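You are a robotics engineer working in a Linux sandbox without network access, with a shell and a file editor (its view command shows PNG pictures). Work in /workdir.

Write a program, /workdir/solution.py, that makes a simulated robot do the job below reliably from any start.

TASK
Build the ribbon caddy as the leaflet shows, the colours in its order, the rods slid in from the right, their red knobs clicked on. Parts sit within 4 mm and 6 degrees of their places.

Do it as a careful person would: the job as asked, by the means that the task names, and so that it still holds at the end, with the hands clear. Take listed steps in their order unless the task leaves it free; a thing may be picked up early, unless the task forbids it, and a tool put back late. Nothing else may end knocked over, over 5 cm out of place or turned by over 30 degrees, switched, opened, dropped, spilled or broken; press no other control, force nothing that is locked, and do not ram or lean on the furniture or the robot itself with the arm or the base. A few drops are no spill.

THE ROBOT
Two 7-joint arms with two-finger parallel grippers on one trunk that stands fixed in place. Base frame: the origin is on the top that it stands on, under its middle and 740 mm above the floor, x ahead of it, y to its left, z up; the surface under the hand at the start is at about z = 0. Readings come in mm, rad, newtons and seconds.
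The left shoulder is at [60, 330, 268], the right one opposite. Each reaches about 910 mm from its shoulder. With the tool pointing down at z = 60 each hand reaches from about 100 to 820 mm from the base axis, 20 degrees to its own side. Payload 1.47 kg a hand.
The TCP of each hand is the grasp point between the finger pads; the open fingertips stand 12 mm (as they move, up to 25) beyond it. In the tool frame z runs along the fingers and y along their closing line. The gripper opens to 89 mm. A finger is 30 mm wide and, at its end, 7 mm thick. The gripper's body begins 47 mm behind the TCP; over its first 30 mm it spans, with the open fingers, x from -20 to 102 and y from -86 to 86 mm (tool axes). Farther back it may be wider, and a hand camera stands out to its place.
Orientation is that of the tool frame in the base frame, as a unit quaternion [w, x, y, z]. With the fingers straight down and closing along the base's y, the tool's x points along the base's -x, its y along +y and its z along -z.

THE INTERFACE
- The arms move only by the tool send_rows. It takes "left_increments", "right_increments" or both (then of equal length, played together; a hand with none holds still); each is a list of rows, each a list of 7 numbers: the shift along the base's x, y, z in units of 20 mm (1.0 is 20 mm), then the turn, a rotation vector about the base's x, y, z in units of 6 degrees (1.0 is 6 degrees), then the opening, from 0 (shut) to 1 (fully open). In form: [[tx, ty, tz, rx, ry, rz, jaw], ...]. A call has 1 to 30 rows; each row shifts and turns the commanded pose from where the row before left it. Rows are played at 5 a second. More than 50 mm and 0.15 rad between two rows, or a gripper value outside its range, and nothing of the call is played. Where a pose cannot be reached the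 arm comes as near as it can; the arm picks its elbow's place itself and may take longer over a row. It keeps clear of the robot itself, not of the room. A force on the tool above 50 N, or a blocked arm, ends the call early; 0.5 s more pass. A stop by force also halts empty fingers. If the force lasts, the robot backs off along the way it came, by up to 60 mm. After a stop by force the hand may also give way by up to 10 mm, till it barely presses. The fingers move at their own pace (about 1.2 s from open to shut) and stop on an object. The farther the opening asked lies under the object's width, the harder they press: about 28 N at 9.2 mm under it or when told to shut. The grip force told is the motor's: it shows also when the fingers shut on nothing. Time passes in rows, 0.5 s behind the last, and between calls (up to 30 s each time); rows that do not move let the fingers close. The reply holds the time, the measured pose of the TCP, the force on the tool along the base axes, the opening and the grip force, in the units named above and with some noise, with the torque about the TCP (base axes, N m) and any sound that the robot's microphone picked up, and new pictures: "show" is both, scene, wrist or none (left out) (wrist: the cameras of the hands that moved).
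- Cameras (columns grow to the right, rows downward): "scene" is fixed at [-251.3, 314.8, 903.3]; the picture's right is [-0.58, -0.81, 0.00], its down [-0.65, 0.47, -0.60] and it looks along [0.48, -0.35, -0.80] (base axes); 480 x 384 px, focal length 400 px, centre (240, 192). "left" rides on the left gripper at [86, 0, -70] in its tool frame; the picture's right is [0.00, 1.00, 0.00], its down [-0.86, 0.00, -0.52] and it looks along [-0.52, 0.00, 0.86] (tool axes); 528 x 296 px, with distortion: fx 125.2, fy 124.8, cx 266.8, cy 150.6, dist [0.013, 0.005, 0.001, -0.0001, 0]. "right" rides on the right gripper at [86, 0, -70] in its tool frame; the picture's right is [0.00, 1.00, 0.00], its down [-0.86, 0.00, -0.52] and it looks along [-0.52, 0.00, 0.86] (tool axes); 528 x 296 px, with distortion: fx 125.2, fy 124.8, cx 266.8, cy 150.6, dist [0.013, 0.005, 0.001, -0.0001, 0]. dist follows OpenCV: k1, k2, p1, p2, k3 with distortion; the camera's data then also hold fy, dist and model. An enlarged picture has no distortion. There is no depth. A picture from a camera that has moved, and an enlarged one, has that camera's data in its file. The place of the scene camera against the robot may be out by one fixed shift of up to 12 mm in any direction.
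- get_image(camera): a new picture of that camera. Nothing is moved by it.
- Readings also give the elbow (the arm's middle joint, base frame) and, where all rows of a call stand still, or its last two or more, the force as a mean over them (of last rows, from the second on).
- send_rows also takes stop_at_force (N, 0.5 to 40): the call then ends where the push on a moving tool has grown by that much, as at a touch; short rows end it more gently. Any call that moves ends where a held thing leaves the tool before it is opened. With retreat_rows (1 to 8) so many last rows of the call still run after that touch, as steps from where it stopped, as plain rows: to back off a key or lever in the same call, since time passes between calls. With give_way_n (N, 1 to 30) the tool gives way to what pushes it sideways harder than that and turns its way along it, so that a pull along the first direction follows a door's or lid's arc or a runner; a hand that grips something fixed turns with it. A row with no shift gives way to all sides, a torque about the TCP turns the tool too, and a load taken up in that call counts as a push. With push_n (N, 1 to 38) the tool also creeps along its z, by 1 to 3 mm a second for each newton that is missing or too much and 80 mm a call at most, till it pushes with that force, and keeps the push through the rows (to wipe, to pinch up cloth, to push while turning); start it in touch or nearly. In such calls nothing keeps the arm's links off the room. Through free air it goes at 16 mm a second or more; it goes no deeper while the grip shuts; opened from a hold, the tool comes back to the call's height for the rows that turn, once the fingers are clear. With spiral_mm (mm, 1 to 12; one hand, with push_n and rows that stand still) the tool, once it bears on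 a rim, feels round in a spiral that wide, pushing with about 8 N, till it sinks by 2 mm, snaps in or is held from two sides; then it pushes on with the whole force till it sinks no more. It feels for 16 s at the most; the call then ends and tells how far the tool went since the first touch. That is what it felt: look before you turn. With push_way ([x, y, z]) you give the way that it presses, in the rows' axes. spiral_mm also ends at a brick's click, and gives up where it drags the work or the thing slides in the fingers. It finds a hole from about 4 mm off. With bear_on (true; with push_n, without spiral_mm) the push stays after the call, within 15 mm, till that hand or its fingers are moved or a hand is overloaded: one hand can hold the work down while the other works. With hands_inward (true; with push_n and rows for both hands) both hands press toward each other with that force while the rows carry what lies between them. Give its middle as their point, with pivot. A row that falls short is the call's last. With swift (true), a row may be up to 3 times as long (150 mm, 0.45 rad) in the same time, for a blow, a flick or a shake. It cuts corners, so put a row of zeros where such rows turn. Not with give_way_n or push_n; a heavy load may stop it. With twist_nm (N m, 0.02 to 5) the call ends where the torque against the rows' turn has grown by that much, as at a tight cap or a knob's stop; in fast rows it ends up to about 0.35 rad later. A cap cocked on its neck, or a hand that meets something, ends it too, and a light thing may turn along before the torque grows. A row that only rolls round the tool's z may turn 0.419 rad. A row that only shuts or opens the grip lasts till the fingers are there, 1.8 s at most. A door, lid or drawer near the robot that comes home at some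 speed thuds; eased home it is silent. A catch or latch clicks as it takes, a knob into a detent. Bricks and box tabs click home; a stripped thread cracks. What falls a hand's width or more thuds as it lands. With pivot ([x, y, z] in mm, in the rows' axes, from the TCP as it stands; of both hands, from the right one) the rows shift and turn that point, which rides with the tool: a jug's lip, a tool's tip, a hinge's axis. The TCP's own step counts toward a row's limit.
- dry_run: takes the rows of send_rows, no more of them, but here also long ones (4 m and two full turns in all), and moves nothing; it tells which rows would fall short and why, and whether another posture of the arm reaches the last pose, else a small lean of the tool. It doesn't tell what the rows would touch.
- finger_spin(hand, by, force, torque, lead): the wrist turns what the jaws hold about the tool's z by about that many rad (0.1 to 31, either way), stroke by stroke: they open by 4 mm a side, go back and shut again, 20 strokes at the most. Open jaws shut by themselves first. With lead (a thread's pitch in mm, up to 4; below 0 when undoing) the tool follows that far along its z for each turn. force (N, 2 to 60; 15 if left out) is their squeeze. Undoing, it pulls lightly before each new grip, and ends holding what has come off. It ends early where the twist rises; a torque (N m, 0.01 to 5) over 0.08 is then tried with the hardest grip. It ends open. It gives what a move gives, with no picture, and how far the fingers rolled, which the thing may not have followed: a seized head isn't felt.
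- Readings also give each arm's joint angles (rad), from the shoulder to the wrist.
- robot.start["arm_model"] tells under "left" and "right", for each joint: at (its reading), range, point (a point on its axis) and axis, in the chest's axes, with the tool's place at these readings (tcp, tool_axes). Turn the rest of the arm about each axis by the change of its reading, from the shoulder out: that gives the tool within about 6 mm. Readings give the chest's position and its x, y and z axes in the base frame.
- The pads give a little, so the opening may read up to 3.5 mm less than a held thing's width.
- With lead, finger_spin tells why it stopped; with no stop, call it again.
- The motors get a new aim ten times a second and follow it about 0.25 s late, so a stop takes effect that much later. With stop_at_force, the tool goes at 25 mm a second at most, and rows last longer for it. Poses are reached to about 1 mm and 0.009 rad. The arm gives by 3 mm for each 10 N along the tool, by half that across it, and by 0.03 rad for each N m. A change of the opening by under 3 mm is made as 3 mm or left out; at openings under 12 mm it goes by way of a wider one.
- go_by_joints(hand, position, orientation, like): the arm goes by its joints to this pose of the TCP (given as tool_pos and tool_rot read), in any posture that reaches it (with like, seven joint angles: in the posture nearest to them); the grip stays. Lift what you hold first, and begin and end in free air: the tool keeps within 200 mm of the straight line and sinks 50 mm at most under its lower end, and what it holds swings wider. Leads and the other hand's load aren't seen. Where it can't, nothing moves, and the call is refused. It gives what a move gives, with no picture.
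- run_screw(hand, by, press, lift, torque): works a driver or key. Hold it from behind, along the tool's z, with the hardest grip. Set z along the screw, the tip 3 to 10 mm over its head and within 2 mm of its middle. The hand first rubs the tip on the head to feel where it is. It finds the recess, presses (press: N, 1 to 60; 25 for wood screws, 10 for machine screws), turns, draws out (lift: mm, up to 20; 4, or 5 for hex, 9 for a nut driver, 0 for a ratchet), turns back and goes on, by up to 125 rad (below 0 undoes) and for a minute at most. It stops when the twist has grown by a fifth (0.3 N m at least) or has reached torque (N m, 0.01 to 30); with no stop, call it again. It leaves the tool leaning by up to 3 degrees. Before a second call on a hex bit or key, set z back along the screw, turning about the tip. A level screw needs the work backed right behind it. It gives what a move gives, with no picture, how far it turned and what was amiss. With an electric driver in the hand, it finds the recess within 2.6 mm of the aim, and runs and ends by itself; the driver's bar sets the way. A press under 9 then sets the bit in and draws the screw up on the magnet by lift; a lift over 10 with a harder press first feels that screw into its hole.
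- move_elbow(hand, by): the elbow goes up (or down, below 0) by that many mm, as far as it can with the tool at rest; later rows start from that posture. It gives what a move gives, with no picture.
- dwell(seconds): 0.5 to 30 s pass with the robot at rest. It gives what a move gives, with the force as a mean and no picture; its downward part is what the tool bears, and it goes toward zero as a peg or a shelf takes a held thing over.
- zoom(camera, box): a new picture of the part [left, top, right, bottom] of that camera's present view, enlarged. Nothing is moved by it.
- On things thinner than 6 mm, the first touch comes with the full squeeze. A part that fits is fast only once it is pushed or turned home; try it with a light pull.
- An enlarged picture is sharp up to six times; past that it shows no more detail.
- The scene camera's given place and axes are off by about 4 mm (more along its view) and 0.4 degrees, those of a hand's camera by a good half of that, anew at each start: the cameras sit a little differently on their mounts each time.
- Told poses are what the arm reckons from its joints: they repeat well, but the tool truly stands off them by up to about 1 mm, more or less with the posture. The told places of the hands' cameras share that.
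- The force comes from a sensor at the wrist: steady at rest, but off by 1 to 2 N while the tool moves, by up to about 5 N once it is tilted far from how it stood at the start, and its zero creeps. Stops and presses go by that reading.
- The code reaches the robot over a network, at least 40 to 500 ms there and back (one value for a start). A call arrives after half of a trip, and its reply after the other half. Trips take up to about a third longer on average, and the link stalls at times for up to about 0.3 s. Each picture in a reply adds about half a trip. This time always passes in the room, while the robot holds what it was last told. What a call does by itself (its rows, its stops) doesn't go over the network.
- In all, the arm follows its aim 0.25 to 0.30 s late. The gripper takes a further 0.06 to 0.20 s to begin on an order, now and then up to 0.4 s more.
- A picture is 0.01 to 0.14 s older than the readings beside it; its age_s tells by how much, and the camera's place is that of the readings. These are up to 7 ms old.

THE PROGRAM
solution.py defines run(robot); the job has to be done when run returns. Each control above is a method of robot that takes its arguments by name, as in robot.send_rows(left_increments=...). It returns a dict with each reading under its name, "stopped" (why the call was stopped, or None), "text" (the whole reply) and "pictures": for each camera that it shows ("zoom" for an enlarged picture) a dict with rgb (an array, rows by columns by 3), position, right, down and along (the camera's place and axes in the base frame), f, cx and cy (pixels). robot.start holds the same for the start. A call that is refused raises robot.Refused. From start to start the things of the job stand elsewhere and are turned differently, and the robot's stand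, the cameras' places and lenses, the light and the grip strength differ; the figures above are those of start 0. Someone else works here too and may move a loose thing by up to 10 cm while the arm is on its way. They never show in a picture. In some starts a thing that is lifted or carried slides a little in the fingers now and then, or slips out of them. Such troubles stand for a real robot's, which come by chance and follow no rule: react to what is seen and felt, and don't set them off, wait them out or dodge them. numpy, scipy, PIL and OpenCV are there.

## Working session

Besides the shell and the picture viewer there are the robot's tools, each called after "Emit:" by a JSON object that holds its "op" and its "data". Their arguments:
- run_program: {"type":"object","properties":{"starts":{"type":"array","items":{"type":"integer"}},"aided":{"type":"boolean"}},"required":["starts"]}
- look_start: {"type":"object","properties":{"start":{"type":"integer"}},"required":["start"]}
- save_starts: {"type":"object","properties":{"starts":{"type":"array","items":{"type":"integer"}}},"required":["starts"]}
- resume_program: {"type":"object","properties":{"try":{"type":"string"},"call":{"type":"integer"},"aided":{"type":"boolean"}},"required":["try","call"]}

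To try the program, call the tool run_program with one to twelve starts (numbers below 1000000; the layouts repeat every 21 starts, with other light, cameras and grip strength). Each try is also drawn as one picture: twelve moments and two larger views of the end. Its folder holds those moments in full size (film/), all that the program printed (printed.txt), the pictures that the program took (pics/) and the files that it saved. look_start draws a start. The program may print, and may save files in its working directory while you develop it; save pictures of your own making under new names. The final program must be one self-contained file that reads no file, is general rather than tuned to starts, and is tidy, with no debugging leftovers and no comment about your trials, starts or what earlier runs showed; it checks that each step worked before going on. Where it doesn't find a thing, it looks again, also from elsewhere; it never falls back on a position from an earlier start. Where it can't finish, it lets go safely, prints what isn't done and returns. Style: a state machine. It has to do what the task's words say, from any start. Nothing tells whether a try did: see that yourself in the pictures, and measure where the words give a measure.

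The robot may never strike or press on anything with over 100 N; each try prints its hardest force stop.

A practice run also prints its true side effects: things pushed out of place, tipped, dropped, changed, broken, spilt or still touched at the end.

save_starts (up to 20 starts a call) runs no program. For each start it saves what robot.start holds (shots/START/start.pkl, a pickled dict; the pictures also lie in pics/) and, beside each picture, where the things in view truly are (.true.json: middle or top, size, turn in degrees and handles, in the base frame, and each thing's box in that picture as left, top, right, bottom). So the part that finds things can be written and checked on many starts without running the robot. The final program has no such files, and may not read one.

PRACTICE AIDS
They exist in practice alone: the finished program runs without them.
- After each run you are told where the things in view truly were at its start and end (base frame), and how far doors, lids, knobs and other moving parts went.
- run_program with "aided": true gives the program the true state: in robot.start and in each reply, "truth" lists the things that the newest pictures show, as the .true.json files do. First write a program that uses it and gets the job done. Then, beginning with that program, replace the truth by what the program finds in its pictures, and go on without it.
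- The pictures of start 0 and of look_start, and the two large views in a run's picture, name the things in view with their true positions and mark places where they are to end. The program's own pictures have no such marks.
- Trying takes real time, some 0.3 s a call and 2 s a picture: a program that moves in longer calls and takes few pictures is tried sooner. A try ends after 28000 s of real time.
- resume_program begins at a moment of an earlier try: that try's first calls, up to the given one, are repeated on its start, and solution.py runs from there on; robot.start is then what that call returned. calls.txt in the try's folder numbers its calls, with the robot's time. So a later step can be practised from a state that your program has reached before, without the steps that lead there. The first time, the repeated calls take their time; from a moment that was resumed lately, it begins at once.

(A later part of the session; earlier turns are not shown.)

```bash
cd /workdir && ls && wc -l src/* && cat dev/cfg.txt && cat build.py
```

```text
build.py
dev
mont.py
pics
runs
shots
solution.py
src
start0
   100 src/10_geom.py
   152 src/20_kin.py
   160 src/30_shapes.py
   287 src/40_view.py
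   131 src/45_find.py
   232 src/50_arm.py
   147 src/55_room.py
   165 src/60_parts.py
   253 src/65_eyes.py
   230 src/70_plan.py
   389 src/80_job.py
  2246 total
dict()
import glob,sys
s=''.join(open(f).read() for f in sorted(glob.glob('/workdir/src/*.py')))
open('/workdir/dev/sol.py','w').write(s)
if len(sys.argv)>1:
    if sys.argv[1]!='final': s+='\n\n'+'\n\n'.join(open(f).read() for f in sys.argv[1:])
    open('/workdir/solution.py','w').write(s.rstrip()+'\n')
```

```bash
cd /workdir && cat src/80_job.py
```

```text
# ---------------------------------------------------------------------------
# The job, as a state machine
# ---------------------------------------------------------------------------

class State(enum.Enum):
    """Each state is carried out by the method of Job with its name, which gives the next state."""

    SURVEY = enum.auto()
    CALIBRATE = enum.auto()
    FIND_PARTS = enum.auto()
    CHOOSE = enum.auto()
    CHOOSE_SITE = enum.auto()
    APPROACH = enum.auto()
    GRASP = enum.auto()
    CARRY = enum.auto()
    SET_DOWN = enum.auto()
    ALIGN = enum.auto()
    LOWER = enum.auto()
    SLIDE_ROD = enum.auto()
    PUSH_ROD = enum.auto()
    FIT_KNOB = enum.auto()
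    CLICK_KNOB = enum.auto()
    VERIFY = enum.auto()
    INSPECT = enum.auto()
    RECOVER = enum.auto()
    FINISH = enum.auto()
    DONE = enum.auto()


class Job:
    PATIENCE, PATIENCE_IN_ALL = 8, 40  # setbacks over one part, and over the whole job
    TOLERANCE = 3.5, 5.5  # mm, degrees

    def __init__(self, robot):
        self.room = Room(robot)
        self.eyes, self.planner = Eyes(self.room), Planner(self.room)
        self.base = Part(BASES, "oak")
        self.seats = leaflet_seats(self.base)
        self.parts = [Part(seat.kind, seat.colour) for seat in self.seats]
        self.room.things += [self.base, *self.parts, *(part.holder for part in self.parts)]
        self.is_calibrated = self.knows_table = self.base_is_set = False
        self.plan = self.setback = None
        self.setbacks = self.setbacks_in_all = 0

    def step(self, state):
        try:
            return getattr(self, state.name.lower())()
        except Setback as setback:
            print(f"{state.name}: {setback}")
            self.setback = setback
            self.knows_table &= not isinstance(setback, Lost)
            return State.RECOVER

    def open_seats(self):
        return [seat for seat in self.seats if all(part.seat is not seat for part in self.parts)]

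    def candidates(self, seat):
        """The loose parts that suit the seat, nearest first."""
        parts = [part for part in self.parts if (part.kind, part.colour) == (seat.kind, seat.colour) and not part.seat]
        return sorted(parts, key=lambda part: (not seat.has_entered(part), distance(part.pose, seat.pose)))

    def is_threaded(self, part):
        """Whether the part is a rod in the caddy or is held by one, so that it cannot be lifted out."""
        if part.seat and part.kind in (PANELS, REELS):
            return any(rod.kind is RODS and self.is_threaded(rod) and part.gap(moved_balls(rod.pose, ROD.balls)) < 0
                       for rod in self.parts)
        return part.pose is not None and any(seat.kind is part.kind and seat.has_entered(part) for seat in self.seats)

    def is_weary(self, beyond=0):
        return self.setbacks > self.PATIENCE + beyond or self.setbacks_in_all > self.PATIENCE_IN_ALL + beyond

    # -- Taking stock ---------------------------------------------------------

    def survey(self):
        """Picture the table and find the base on it."""
        eyes, base = self.eyes, self.base
        eyes.survey()
        if not self.room.furniture:
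            eyes.find_furniture()
        chart = eyes.chart(eyes.views)
        if base not in self.room.loads() and not eyes.is_still_there(base, chart):
            if not eyes.find(base, chart):
                raise Lost(base, "was not found")
            base.pose = max((base.pose @ half for half in HALF_TURNS), key=lambda pose: pose[0, 1])
            self.base_is_set = any(part.seat for part in self.parts)
        return State.FIND_PARTS if self.is_calibrated else State.CALIBRATE

    def calibrate(self):
        self.eyes.calibrate(self.base)
        self.is_calibrated = True
        return State.FIND_PARTS

    def find_parts(self):
        """Find each part that is not, or no longer, where it was believed to be."""
        chart = self.eyes.chart(self.eyes.views)
        free = [part for part in self.parts if part not in self.room.loads() and not self.is_threaded(part)]
        missing = {part: part.pose for part in free if not self.eyes.is_still_there(part, chart)}
        for part in missing:
            part.pose = None
        for part in sorted(missing, key=lambda part: (part.colour == "black", part.kind is KNOBS)):
            self.eyes.find(part, chart, missing[part])
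        for part in missing:
            if part.pose is None:
                raise Lost(part, "was not found")
        self.knows_table = True
        return State.CHOOSE

    # -- Deciding -------------------------------------------------------------

    def choose(self):
        """Plan the next step of the leaflet."""
        planner, seats = self.planner, self.open_seats()
        self.plan = None
        for arm in self.room.arms:
            if arm.load:
                grip_anew = (self.setbacks % (2 if arm.load.kind is KNOBS else 3) == 0 or self.is_weary()
                             or arm.load not in self.candidates(seats[0]))
                self.plan = (not grip_anew and planner.onward(arm, seats[0])) or planner.put_down(arm)
                if not self.plan:
                    raise Setback(f"there is no place to put the {arm.load.name}")
                return State.CARRY
        if not seats:
            return State.INSPECT
        if self.is_weary():
            return State.FINISH
        if not self.base_is_set:
            return State.CHOOSE_SITE
        seat, parts = seats[0], self.candidates(seats[0])
        if seat.has_entered(parts[0]):
            return State.PUSH_ROD if seat.kind is RODS else State.CLICK_KNOB
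        self.plan = planner.first_move(parts, seat)
        if not self.plan:
            raise Lost(seat, "cannot be gripped as it lies")
        return State.APPROACH

    def choose_site(self):
        """Plan to stand the base with its label towards the robot, unless it stands well as it is."""
        planner, base, options = self.planner, self.base, []
        self.eyes.read_label(base)
        for site in planner.sites(base):
            plan = None if site.pose is base.pose else planner.plan(base, site)
            if plan or site.pose is base.pose:
                options.append((self.rehearse(site), plan))
                if not options[-1][0]:
                    break
        if not options:
            raise Lost(base, "cannot be turned to face the robot")
        self.plan = min(options, key=lambda option: option[0])[1]
        self.base_is_set = not self.plan
        return State.APPROACH if self.plan else State.CHOOSE

    def rehearse(self, site):
        """How many steps would be left undone with the base at this site, as tried in thought."""
        present, self.base.pose = self.base.pose, site.pose
        for seat in self.seats:
            plan = self.planner.first_move(self.candidates(seat), seat)
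            if not plan:
                break
            plan.part.seat = seat
        undone, self.base.pose = len(self.open_seats()), present
        for part in self.parts:
            part.seat = None
        return undone

    # -- Fetching a part ------------------------------------------------------

    def approach(self):
        """Go over the part and see that it is still there."""
        plan, arm, part = self.plan, self.plan.arm, self.plan.part
        self.room.travel(arm, plan.pick_postures[0], plan.pick_postures)
        arm.set_opening(plan.grip.opening)
        self.eyes.confirm(part, arm, 7)
        arm.move(between(plan.hover(), plan.grasp(), 0.5))
        self.eyes.confirm(part, arm, 3)
        return State.GRASP

    def grasp(self):
        plan, arm, part = self.plan, self.plan.arm, self.plan.part
        hover = plan.hover()
        if arm.feel(plan.grasp(), 8, 25) > 2.5:
            raise Lost(part, "could not be reached by the fingers")
        self.eyes.confirm(part, arm, 2)
        arm.set_opening(0)
        if abs(arm.width - plan.grip.width + 1) > 3:
            raise Lost(part, "was not gripped")
        part.in_hand, part.grip, arm.load = inverse(arm.pose) @ part.pose @ plan.first_turn, plan.grip, part
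        arm.move(part.kind.lift @ arm.pose, 40)
        arm.move(hover)
        return State.CARRY

    def carry(self):
        plan = self.plan
        self.room.travel(plan.arm, plan.put_postures[0], plan.put_postures)
        return State.SET_DOWN if isinstance(plan.goal, Spot) else State.ALIGN

    def set_down(self):
        """Put the load on the table."""
        plan, arm, part = self.plan, self.plan.arm, self.plan.part
        arm.move(plan.tool(45))
        if arm.feel(plan.tool(-12), 11 if part is self.base else 5, 15) > 12 + 20:
            raise Lost(part, "met something above the table")
        arm.let_go(plan.goal.pose)
        self.eyes.confirm(part, arm, 7)
        self.base_is_set = True
        return State.CHOOSE

    # -- Putting it in --------------------------------------------------------

    def align(self):
        """Bring the load before its seat, and measure where the two truly are."""
        plan, arm, part, base, eyes = self.plan, self.plan.arm, self.plan.part, self.base, self.eyes
        entry = plan.tool(plan.goal.run + 8 * (part.kind in (PANELS, REELS)))
        watcher = arm if part.kind is REELS else eyes.watch(plan, entry)
        eyes.confirm(base, watcher, 7)
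        if arm.feel(entry, 6, 25) > 3:
            raise Lost(part, "met something on the way to its seat")
        views = eyes.pictures(arm, part, base, part.kind in (REELS, KNOBS))
        if watcher is not arm:
            views += eyes.pictures(watcher, part, base, part.kind in (RODS, KNOBS))
        if part.kind is RODS:  # the hand that holds a rod does not see its tip
            views += eyes.pictures(eyes.watch(plan, entry, views[-1:]), part, base, True)
        believed = part.pose
        eyes.follow_slide(arm, views)
        if not eyes.measure(part, base, slide_doubt(part, 4.0), views):
            raise Setback(f"the {part.name} is not seen clearly before its seat")
        part.in_hand = inverse(arm.pose) @ part.pose
        if distance(believed, part.pose) > 4.5 or angle_between(believed, part.pose) > 4:
            raise Setback(f"the {part.name} has slid in the fingers")
        return {RODS: State.SLIDE_ROD, KNOBS: State.FIT_KNOB}.get(part.kind, State.LOWER)

    def lower(self):
        """Lower a panel, reel or bar into its seat."""
        plan, arm, part, seat = self.plan, self.plan.arm, self.plan.part, self.plan.goal
        arm.settle(plan.tool(seat.run - 8))
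        arm.feel(plan.tool(-4), 5, 12)
        for _ in range(3):
            if seat.shortfall(part) > 3.5:
                arm.search(seat.way)
                arm.ease(-seat.way)
        short = seat.shortfall(part)
        if short > 3.5:
            raise Setback(f"the {part.name} stopped {short:.0f} mm short")
        arm.let_go(seat.pose)
        return State.VERIFY

    def slide_rod(self):
        """Lead a rod in until the caddy bears it."""
        plan, arm, rod, seat = self.plan, self.plan.arm, self.plan.part, self.plan.goal
        arm.settle(plan.dipped(252))
        arm.thread([plan.dipped(back) for back in np.linspace(252, 85, 8)], 4)
        short = seat.shortfall(rod)
        if short > 125:
            arm.thread([plan.dipped(back) for back in np.linspace(short, seat.run, 6)], 15)
            raise Setback(f"the rod stopped {short:.0f} mm short")
        arm.let_go(shift(-short * seat.way) @ seat.pose)
        return State.PUSH_ROD

    def push_rod(self):
        """Push the rod home with the shut fingers: loose, it finds its own way through the last holes."""
        seat = self.open_seats()[0]
        rod = self.candidates(seat)[0]
        self.plan = push = next((push for arm in self.room.arms[::-1] for push in self.planner.pushes(rod, seat, arm)), None)
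        arm = self.get_behind(push)
        arm.thread([between(arm.pose, push.home, share) for share in np.linspace(0, 1, 4)], 4)
        short = (place(push.home) - place(arm.pose)) @ seat.way
        rod.pose = shift(-short * seat.way) @ seat.pose
        arm.withdraw(-seat.way)
        if short > 3:
            raise Setback(f"the rod stopped {short:.0f} mm short")
        return State.VERIFY

    def fit_knob(self):
        """Stick a knob on the tip of its rod, with the other hand behind the rod's head."""
        plan, arm, knob, seat = self.plan, self.plan.arm, self.plan.part, self.plan.goal
        backing = self.planner.backing(self.rod_of(seat), plan, plan.put_postures[1:])
        backer = self.get_behind(backing)
        backer.feel(shift(-1.5 * seat.way) @ backing.home, 4, 12)
        high = shift(0, 0, 0.4)  # the rod can give upwards, but not downwards
        arm.settle(high @ plan.tool(20))
        arm.feel(high @ plan.tool(0), 10, 10)
        short = seat.shortfall(knob)
        arm.ease(-seat.way)
        backer.withdraw(seat.way)
        if short > 8:
            arm.move(plan.tool(seat.run), 30)
            raise Setback("the knob missed the rod")
        arm.let_go(shift(-short * seat.way) @ seat.pose)
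        return State.CLICK_KNOB

    def click_knob(self):
        """Press knob and rod together between the shut fingers of both hands, which push harder than a grip holds."""
        planner, seat = self.planner, self.open_seats()[0]
        knob, backing = self.candidates(seat)[0], None
        for self.plan in planner.pushes(knob, seat, self.room.left):
            backing = planner.backing(self.rod_of(seat), self.plan, self.plan.postures)
            if backing:
                break
        if not backing:
            raise Setback("the hands cannot get at both ends of the rod")
        self.room.travel(self.plan.arm, self.plan.postures[0])
        backer, arm = self.get_behind(backing), self.get_behind(self.plan)
        backer.feel(shift(-1.5 * seat.way) @ backing.home, 4, 12)
        arm.clicked = False
        arm.press_against_other(seat.way, 32)
        arm.withdraw(-seat.way)
        backer.withdraw(seat.way)
        if not arm.clicked:
            raise Setback("the knob did not click")
        knob.pose = seat.pose
        return State.VERIFY

    def rod_of(self, knob_seat):
        return next(part for part in self.parts if part.kind is RODS and part.seat.point[1] == knob_seat.point[1])

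    def get_behind(self, push):
        """Bring the shut fingers to where the push begins; gives their arm."""
        if not push:
            raise Setback("no hand can get behind the rod")
        self.room.travel(push.arm, push.postures[0], push.postures)
        push.arm.set_opening(0)
        if push.arm.feel(push.behind, 5, 25) > 2.5:
            raise Setback(f"the fingers did not get behind the {push.part.name}")
        return push.arm

    # -- Checking -------------------------------------------------------------

    def sits_well(self, part, seat, views):
        part.pose = seat.pose
        seen = self.eyes.measure(part, self.base, level_doubt(part, 2.0, 1.5, 2.0), views)
        return seen and all(np.less(seat.misfit(part), self.TOLERANCE))

    def verify(self):
        """See that the part sits in its seat; if a first look leaves a doubt, from two more sides."""
        arm, part, seat = self.plan.arm, self.plan.part, self.plan.goal
        views = [arm.look(self.base.corners(), 1.05)]
        views.append(arm.look(part.corners(), 1.2, views[0].offset))
        if not self.sits_well(part, seat, views):
            views = self.eyes.close_views(apply(seat.pose, part.shape.middle), 180)
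            if not self.sits_well(part, seat, views):
                raise Lost(part, "does not sit in its seat")
        part.seat, self.setbacks = seat, 0
        return State.CHOOSE

    def inspect(self):
        """Look the finished caddy over from both its ends."""
        self.plan, views = None, []
        for end in (0, 180):
            azimuths = [(heading(self.base.pose[:3, 0]) + end + off, abs(off)) for off in (0, 25, -25, 50, -50)]
            arm = self.eyes.go_and_see(self.base.corners(), around(azimuths, ((150, 250), (110, 290))))
            views.append(arm.look(np.vstack([part.corners() for part in (self.base, *self.parts)]), 1.05))
        for part in self.parts:
            seat = part.seat
            if not self.sits_well(part, seat, views):
                print(f"The {seat.name} no longer seems to sit well.")
            part.seat = seat
        return State.FINISH

    # -- Setbacks, and the end ------------------------------------------------

    def recover(self):
        """Get the hands clear, then look again or plan anew."""
        self.setbacks, self.setbacks_in_all = self.setbacks + 1, self.setbacks_in_all + 1
        if self.is_weary(beyond=3):
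            return State.FINISH
        if self.plan:
            self.planner.failed[self.plan.choice()] += self.setback.blame
        for arm in self.room.arms:
            arm.get_clear()
        return State.CHOOSE if self.knows_table or self.is_weary() else State.SURVEY

    def finish(self):
        """Leave the hands empty and clear of the work, and tell what is not done."""
        for arm in self.room.arms:
            try:
                if arm.load:
                    arm.feel(shift(0, 0, -arm.load.lowest() - 10) @ arm.pose, 10, 25)
                    arm.let_go(arm.load.pose)
                self.room.travel(arm, arm.parked)
            except Setback as setback:
                print(f"FINISH: {setback}")
        missing = ", ".join(seat.name for seat in self.open_seats())
        print(f"Not done: {missing}." if missing else "The ribbon caddy is built.")
        return State.DONE


def run(robot):
    job, state = Job(robot), State.SURVEY
    while state is not State.DONE:
        state = job.step(state)
```

```bash
cd /workdir && cat src/45_find.py src/65_eyes.py
```

```text
# ---------------------------------------------------------------------------
# Finding things on the table
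# ---------------------------------------------------------------------------

def plane_doubt(normal, within_plane, across, tilt, turns=True):
    """The doubt, along and about a thing's axes, if it can only slide and turn in the plane with this normal."""
    along = np.outer(normal, normal)
    flat = np.eye(3) - along
    twist = within_plane if turns else tilt
    return block_diag(within_plane ** 2 * flat + across ** 2 * along, tilt ** 2 * flat + twist ** 2 * along)


def slide_doubt(part, spread):
    return plane_doubt(part.in_hand[1, :3], spread, 0.5, 0.5, part.turn_shows())


def level_doubt(thing, within_plane=6.0, across=0.5, tilt=0.0):
    return plane_doubt(thing.pose[2, :3], within_plane, across, tilt)


class Chart:
    """A map of part of the table as from above, merged from several views."""

    CELL = 2.0

    def __init__(self, views, low, high, screens=()):
        """The screens are things that hide the table and are left out of the map."""
        self.views = views
        self.grid = np.mgrid[low[0]:high[0]:self.CELL, low[1]:high[1]:self.CELL, 0:1][..., 0].transpose(1, 2, 0)
        self.open = [view.open_pixels(screens) for view in views]

    def layer(self, colour, height):
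        """How much each cell looks like the colour in all the views, were it at this height."""
        points = self.grid + height * Z
        total, weights = np.zeros(points.shape[:2]), np.full(points.shape[:2], 1e-4)
        for view, open_pixels in zip(self.views, self.open):
            pixels = np.clip(view.project(points)[0], -10, 2000).astype(np.float32)
            weight = cv2.remap(open_pixels, pixels, None, cv2.INTER_NEAREST)
            weight = weight * unit(points - place(view.camera))[..., 2] ** 4
            total += weight * sample(view.colour_map(colour), pixels)
            weights += weight
        return (total / weights).astype(np.float32) ** 2

    def spots(self, thing, stance, count, others):
        """The poses, best first, where a slice through the thing in this stance best matches its colour."""
        shape, height, centred = thing.shape, stance.height, stance.centred(thing.shape)
        layer = self.layer(thing.colour, height)
        for other in others:
            if other.colour and other is not thing:
                corners = (other.corners() - self.grid[0, 0])[:, 1::-1] / self.CELL
                cv2.fillConvexPoly(layer, cv2.convexHull(corners.round().astype(np.int32)), 0)
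        half = int(shape.radius / self.CELL) + 8
        cells = np.mgrid[-half:half + 1, -half:half + 1, 0:1][..., 0].transpose(1, 2, 0) * self.CELL + height * Z
        inside = shape.holds(apply(inverse(centred), cells))
        away = ndimage.distance_transform_edt(~inside) * self.CELL
        ring = (away > 3) & (away < 13)
        stencil = (inside / inside.sum() - 0.7 * ring / ring.sum()).astype(np.float32)
        best, best_yaw = np.zeros_like(layer), np.zeros_like(layer)
        for yaw in np.arange(0, 180, np.clip(300 / shape.radius, 2.5, 15)):
            turned = cv2.warpAffine(stencil, cv2.getRotationMatrix2D((half, half), yaw, 1), stencil.shape)
            score = cv2.filter2D(layer, -1, turned, borderType=cv2.BORDER_CONSTANT)
            best_yaw[score > best] = yaw
            best = np.maximum(best, score)
        spots = []
        yaws = (0, 180) if shape.radius > 50 else (0, 40, -40, 90, 180)
        while len(spots) < len(yaws) * count and best.max() > 0.15:
            cell = np.unravel_index(best.argmax(), best.shape)
            level = flat_pose(*self.grid[cell][:2], best_yaw[cell])
            spots += [level @ turn(Z, yaw) @ centred for yaw in yaws]
            extent = np.abs(cells[inside][:, :2]).max(0) + 8
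            best[(np.abs(apply(inverse(level), self.grid)[..., :2]) < extent).all(-1)] = 0
        return spots

    def nearest_views(self, point):
        showing = [view for view in self.views if view.shows(view.project(point)[0])]
        return sorted(showing, key=lambda view: np.linalg.norm(place(view.camera) - point))[:3]

    def merit(self, thing, others, reach):
        """Fit the thing on its level, and tell from 0 to about 1 how well the pictures bear it out.

        It counts for more in line with another of its sort, as in a tray: a shadow may look like a black reel.
        """
        views = self.nearest_views(thing.middle())
        if not views:
            return 0.0
        merit = fit({thing: level_doubt(thing)}, views, others, reach)[thing] * fill(thing, views, others)
        in_line = any(np.linalg.norm(place(inverse(other.pose) @ thing.pose)[1:]) < 4
                      for other in others if other.shape is thing.shape and other is not thing)
        return merit * (1.3 if in_line else 1.0)

    def find(self, thing, stances, count, others, hints=()):
        """Up to count places where the thing may be, best first: each a merit, a pose and a stance."""
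        found, distinct, before, rivals = [], [], thing.pose, [other for other in others if other is not thing]
        guesses = [(pose, stance) for stance in stances for pose in self.spots(thing, stance, count + 2, others)]
        for pose, stance in [*hints, *guesses]:
            thing.pose = pose
            if not thing.overlaps(rivals):
                found.append((self.merit(thing, others, 8), thing.pose, stance))
        thing.pose = before
        for merit, pose, stance in sorted(found, key=lambda entry: -entry[0]):
            rival = Thing(thing.name, thing.shape, pose=pose)
            if not rival.overlaps(rivals):
                distinct.append((merit, pose, stance))
                rivals.append(rival)
        return distinct[:count]

    def find_askew(self, thing, point, others):
        """The merit and the pose of the thing if it lies anyhow near the point, as on top of something else.

        A swarm of poses is bred towards those that put the thing where all the views show its colour.
        """
        chance, shape, count, before = np.random.default_rng(0), thing.shape, 4000, thing.pose
        skin = 0.9 * (shape.balls[::1 + len(shape.balls) // 60, :3] - shape.middle)
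        likes = [cv2.GaussianBlur(view.colour_map(thing.colour), (0, 0), 1.5) for view in self.views]
        middles, turns = np.tile(point, (count, 1)), Rotation.from_quat(chance.normal(size=(count, 4)))
        for spread in np.geomspace(25, 1.5, 10):
            middles = middles + chance.normal(0, spread, (count, 3))
            turns = Rotation.from_rotvec(chance.normal(0, spread / shape.radius, (count, 3))) * turns
            points = middles[:, None] + skin @ turns.inv().as_matrix()
            score = np.mean([sample(like, view.project(points)[0]) for view, like in zip(self.views, likes)], (0, 2))
            parents = np.repeat(np.argsort(-score - np.minimum(points[..., 2].min(1), 0) / 20), 20)[:count]
            middles, turns = middles[parents], turns[parents]
        found = []
        for k in range(0, count, count // 10):
            thing.pose = shift(middles[k]) @ spin(turns[k].as_rotvec()) @ shift(-shape.middle)
            share = fit({thing: np.diag(np.square([6, 6, 6, 14, 14, 14]))}, self.views, others, 8)[thing]
            found.append((share * fill(thing, self.views, others) * (not thing.overlaps(others)), thing.pose))
        thing.pose = before
        return max(found, key=lambda entry: entry[0])


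# ---------------------------------------------------------------------------
# Looking: the survey of the table, the search for parts and close measurements
# ---------------------------------------------------------------------------

def around(azimuths, ranges):
    """Places for a camera relative to what it looks at, each with a cost: azimuths come with theirs."""
    return [(cost + (out + up) / 10, apply(turn(Z, azimuth), (out, 0, up)))
            for azimuth, cost in azimuths for out, up in ranges]


class Eyes:
    """Takes the hands' cameras to where they see best, and tells from their pictures where the parts are."""

    SURE, LIKELY, DOUBTFUL = 0.6, 0.4, 0.15
    STATIONS = ((230, 570), (400, 440), (290, 310), (190, 170), (400, 130), (240, 20))

    def __init__(self, room):
        self.room, self.views, self.surveys = room, [], 0
        self.low, self.high = np.array([-70.0, -860]), np.array([760.0, 860])
        upright = turn(Y, -90)
        self.screens = [Thing("post", POST, pose=upright)]
        self.screens += [Thing("column", COLUMN, pose=shift(*arm.kinematics.shoulder[:2]) @ upright)
                         for arm in room.arms]

    def in_sight(self):
        """What may hide a part."""
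        return self.screens + [thing for thing in self.room.known() if thing.colour]

    def chart(self, views, point=None, size=0.0):
        if point is None:
            return Chart(views, self.low, self.high, self.screens)
        return Chart(views, np.maximum(point[:2] - size, self.low), np.minimum(point[:2] + size, self.high),
                     self.screens)

    def go_and_see(self, points, places, watcher=None, then=()):
        """Take a free hand to the cheapest of the places from which it sees the points; gives that arm.

        A watcher keeps clear of the postures in then, which the other arm is about to take.
        """
        room, point, options = self.room, np.mean(points, axis=0), []
        for arm in [watcher] if watcher else [arm for arm in room.arms if not arm.load]:
            blinds = self.screens + [arm.other.gripper()]
            for cost, offset in places:
                if any(blind.hit(point + offset, np.array(points)).min() < 0.85 for blind in blinds):
                    continue
                for yaw in range(0, 360, 30):
                    tool = tool_down(*(point + offset), heading(offset) + yaw) @ shift(-place(arm.told_mount))
                    middle, *ends = arm.pixels([point, *points], tool) / arm.picture_size - 0.5
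                    to_fingers = unit(-offset) @ unit(place(tool) - point - offset)
                    if np.abs(middle).max() < 0.36 and middle[1] < 0.05 and np.abs(ends).max() < 0.44:
                        options.append((cost + 150 * max(to_fingers - 0.6, 0) + 100 * max(-0.2 - middle[1], 0)
                                        + (distance(tool, arm.pose) + angle_between(tool, arm.pose)) / 40, arm, tool))
        for _, arm, tool in sorted(options, key=lambda option: option[0]):
            joints = next(arm.kinematics.postures(tool), None) if room.gap(moved_balls(
                tool, hand_balls(arm.width))) > room.TRAVEL_GAP else None
            others = [arm.other.joints, *then] if watcher else [arm.other.parked]
            if joints is None or min(room.own_slack(arm, joints, arm.width),
                                     *(room.mutual_slack(arm, joints, other) for other in others)) < 5:
                continue
            if not watcher or room.route(arm, joints):
                room.travel(arm, joints)
                arm.rest()
                return arm
        raise Setback("no hand can get to a place to look from")

    def survey(self):
        """Picture the whole table from above, each hand its own side, and each time from other places."""
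        room, self.views = self.room, []
        aside = apply(turn(Z, 110 * self.surveys), (35 * (self.surveys > 0), 0, 0))[:2]
        self.surveys += 1
        for arm in room.arms:
            out = arm.outward
            for x, y in [(360, 690), *np.add(self.STATIONS, aside)]:
                postures = room.reach(arm, [tool_down(x, out * (y - 86), 370, out * 90)], arm.width)
                if postures and (not arm.load or room.route(arm, postures[0])):
                    room.travel(arm, postures[0])
                    arm.rest()
                    self.views.append(arm.look([(x, out * (y + 125), 0), (x, out * (y - 350), 0)], 1.0))
                    self.views[-1].grippers += [Thing("load", load.shape, pose=load.pose) for load in room.loads()]
            inner = [table_tint(view.rgb)[:2] for view in self.views
                     if view.arm is arm and abs(view.camera[1, 3]) < 450]
            arm.table_tint = np.median(inner, axis=0) if inner else arm.table_tint

    def find_furniture(self):
        """Find the table's ends and the leaflet, to keep both the search and the hands off them."""
        chart = self.chart(self.views)
        table = chart.layer("table", 0) > 0.4
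        xs, ys = chart.grid[table.mean(1) > 0.15, 0, 0], chart.grid[0, table.mean(0) > 0.25, 1]
        if not len(xs) or not len(ys):
            raise Setback("the table was not recognised")
        self.low, self.high = np.array([xs.min(), ys.min()]), np.array([xs.max() - 100, ys.max()])
        self.room.furniture = [Thing("beyond the table", BEYOND_TABLE, pose=shift(0, y))
                               for y in (ys.min() - 470, ys.max() + 430)]
        self.room.furniture.append(Thing("wall", WALL, pose=shift(xs.max() - 10, 0)))
        paper = (chart.layer("cream", 8) > 0.4) & (chart.grid[..., 0] > 420)
        paper &= (chart.grid[..., 1] > ys.min() + 100) & (chart.grid[..., 1] < ys.max() - 100)
        labels, count = ndimage.label(ndimage.binary_closing(ndimage.binary_opening(paper, iterations=2), iterations=4))
        if count:
            cells = chart.grid[labels == 1 + np.bincount(labels.ravel())[1:].argmax()]
            front = cells[cells[:, 0] < cells[:, 0].min() + 50]
            pose = shift(front[:, 0].min(), (front[:, 1].min() + front[:, 1].max()) / 2)
            self.screens.append(Thing("leaflet", LEAFLET, pose=pose))
            self.room.furniture.append(self.screens[-1])

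    def calibrate(self, base):
        """Learn how the cameras sit on their mounts, by turning each above the base."""
        room, views = self.room, []
        for arm in room.arms[::-1]:
            azimuth = heading(base.middle() - arm.kinematics.shoulder)
            for yaw in (135, 45, -45, -135):
                postures = room.reach(arm, [tool_down(*base.middle()[:2], 230, azimuth + arm.outward * yaw)], arm.width)
                if postures:
                    room.travel(arm, postures[0])
                    arm.rest()
                    views.append(arm.look(base.corners(), 1.08))
        mounts = [arm.mount for arm in room.arms]
        if fit({base: level_doubt(base, across=0)}, views, self.in_sight(), 8, mounts)[base] < 0.8:
            for mount in mounts:
                mount.pose = np.eye(4)
            raise Lost(base, "was not where it had been seen")

    def read_label(self, base):
        """Make the base's front the long side that bears the red label."""
        for half in sorted(HALF_TURNS, key=lambda half: (base.pose @ half)[0, 1]):
            pose = base.pose @ half
            front = heading(-pose[:3, 1])
            azimuths = [(front + off, abs(off)) for off in range(-60, 61, 20)]
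            places = around(azimuths, ((150, 200), (90, 200), (200, 260)))
            try:
                arm = self.go_and_see(apply(pose, [(0, -95, 14)]), places)
            except Setback:
                continue
            label = apply(pose, block(np.linspace(-20, 20, 15), (-95,), np.linspace(10.5, 17.5, 5)))
            view = arm.look(label, 2.0)
            if view.likeness(sample(view.smooth, view.project(label)[0][None]), "label").mean() > 0.3:
                base.pose = pose
                return
        raise Lost(base, "shows no label")

    def close_views(self, point, size, earlier=()):
        """The earlier views and two more, each from another side, of what lies within this size of a point."""
        views = list(earlier)
        for _ in range(2):
            taken = [heading(place(view.camera) - point) for view in views]
            azimuths = [(azimuth, -min((abs(wrap(azimuth - side)) / 3 for side in taken), default=0))
                        for azimuth in range(0, 360, 30)]
            arm = self.go_and_see([point], around(azimuths, ((130, 220), (60, 300), (200, 300))))
            views.append(arm.look([point + apply(turn(Z, angle), size * X) for angle in range(0, 360, 30)], 1.0))
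        return views

    def watch(self, plan, tool, unlike=()):
        """Take the free hand to where it sees from the side what the plan's hand will lead in at this pose.

        It looks from another direction than the views in unlike did. Gives its arm.
        """
        leading = apply(tool @ plan.part.in_hand, plan.part.kind.leading)
        azimuths = [(heading(tool[:3, 1]) + off, abs(abs(wrap(off, 180)) - 20)) for off in range(0, 360, 20)]
        taken = [unit(place(view.camera) - leading.mean(0)) for view in unlike]
        places = [(cost + sum(250 * max(unit(offset) @ way - 0.4, 0) for way in taken), offset)
                  for cost, offset in around(azimuths, ((170, 140), (150, 190), (230, 180), (300, 240)))]
        return self.go_and_see(leading, places, plan.arm.other, plan.put_postures)

    @staticmethod
    def pictures(arm, part, base, with_detail):
        """A picture of part and base together, and if asked a closer one of where the part will go in first."""
        whole = arm.look(np.vstack([part.corners(), base.corners()]), 1.05)
        if not with_detail:
            return [whole]
        detail = apply(part.pose, part.kind.leading) + block((-30, 30), (-30, 30), (-30, 30))
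        return [whole, arm.look(detail, 1.0, whole.offset)]

    def is_still_there(self, part, chart):
        """Whether the survey shows the part where it is believed to be."""
        if part.seat:
            surface = [view.surface(part, self.in_sight()) for view in chart.nearest_views(part.middle())]
            return sum(map(len, surface)) < 30 or np.concatenate(surface).mean() > self.DOUBTFUL
        enough = self.LIKELY if part.kind is BASES else self.SURE
        return part.pose is not None and chart.merit(part, self.in_sight(), 5) >= enough

    def places_in_holders(self, stance):
        """Poses in this stance in the known holders of its sort, and in those that may adjoin them in a row."""
        return [(holder.pose @ shift(2 * step * holder.shape.high * X), stance)
                for holder in self.room.known() if holder.shape is stance.holder for step in (-1, 0, 1)]

    def leads(self, part, chart, last_pose):
        """Where the part may be, best first: each a merit, a pose and a stance. Only as laid out is it ever sure."""
        stances = part.kind.stances
        for tried in [stances] if part.grip else [stances[:1], stances]:
            for merit, pose, stance in chart.find(part, tried, 2, self.in_sight(), self.places_in_holders(stances[0])):
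                if merit > self.DOUBTFUL:
                    yield merit if len(tried) == 1 else self.DOUBTFUL, pose, stance
        if last_pose is not None:
            yield self.DOUBTFUL, last_pose, stances[-1]

    def look_closely(self, part, pose, stance):
        """Follow a lead: gives the merit, the pose and the stance, if any, that close views bear out best."""
        point, size, views = np.r_[apply(pose, part.shape.middle)[:2], 30], part.shape.radius + 80, []
        for _ in range(2):
            views = self.close_views(point, size, views)
            chart = self.chart(views, point, size)
            hints = [(pose, stance)] * int(abs(pose[2, 3] - stance.pose[2, 3]) < 3)
            level = max(chart.find(part, part.kind.stances, 1, self.in_sight(), hints), default=(0, None, None))
            if level[0] > 0.75:
                return level
        merit, pose = chart.find_askew(part, point, self.in_sight())
        return (merit - 0.1, pose, None) if merit - 0.1 > level[0] else level

    def find(self, part, chart, last_pose=None):
        """Find the part in the survey, looking more closely at doubtful places; tells whether it was found."""
        for merit, pose, stance in self.leads(part, chart, last_pose):
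            if merit < self.SURE:
                merit, pose, stance = self.look_closely(part, pose, stance)
            if merit >= self.LIKELY:
                part.pose = pose
                if stance and stance.holder and not part.grip:
                    part.holder.pose = pose
                return True
        return False

    def confirm(self, part, arm, reach):
        """Fit a part that should rest in this hand's view, within twice the reach of where it is believed to be.

        Where little of its outline shows, its colour has to do.
        """
        view, steps = arm.look(part.corners(), 1.25), (0, 2 * reach, -2 * reach)
        others = [thing for thing in self.in_sight() if thing is not part]
        others += [thing for thing in self.room.known() if thing.shape is TRAY]
        share, filled = 1.0, fill(part, [view], others)
        if len(view.outline(part, others)[0]) > 20:
            guesses = [shift(x, y) @ part.pose for x in steps for y in steps]
            share, filled = best_fit(part, level_doubt(part, reach), guesses, [view], others, reach)
        if share < 0.55 or filled < 0.3:
            raise Lost(part, "is not where it had been seen")

    def follow_slide(self, arm, views):
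        """Fit the arm's load roughly; it may have slid or turned between the pads."""
        part = arm.load
        guesses = [arm.pose @ shift(along, 0, down) @ turn(Y, angle) @ part.in_hand
                   for angle in ((0, 9, -9) if part.turn_shows() else (0,))
                   for along in (0, 9, -9) for down in (0, 9, 18, -9)]
        best_fit(part, slide_doubt(part, 6.0), guesses, views, self.in_sight(), 7)

    def measure(self, part, base, doubt, views):
        """Fit the part and the base in the same pictures, so that the errors of the arms drop out.

        Tells whether the part was seen.
        """
        offsets = list(dict.fromkeys(view.offset for view in views))[1:]
        base.pose = flat_pose(*place(base.pose)[:2], heading(base.pose[:3, 0]))
        shares = fit({base: level_doubt(base, 2.0, 0.7, 0.15), part: doubt}, views, self.in_sight(), 5.0, offsets)
        return min(shares.values()) > 0.55 and fill(part, views, self.in_sight()) > 0.25
```

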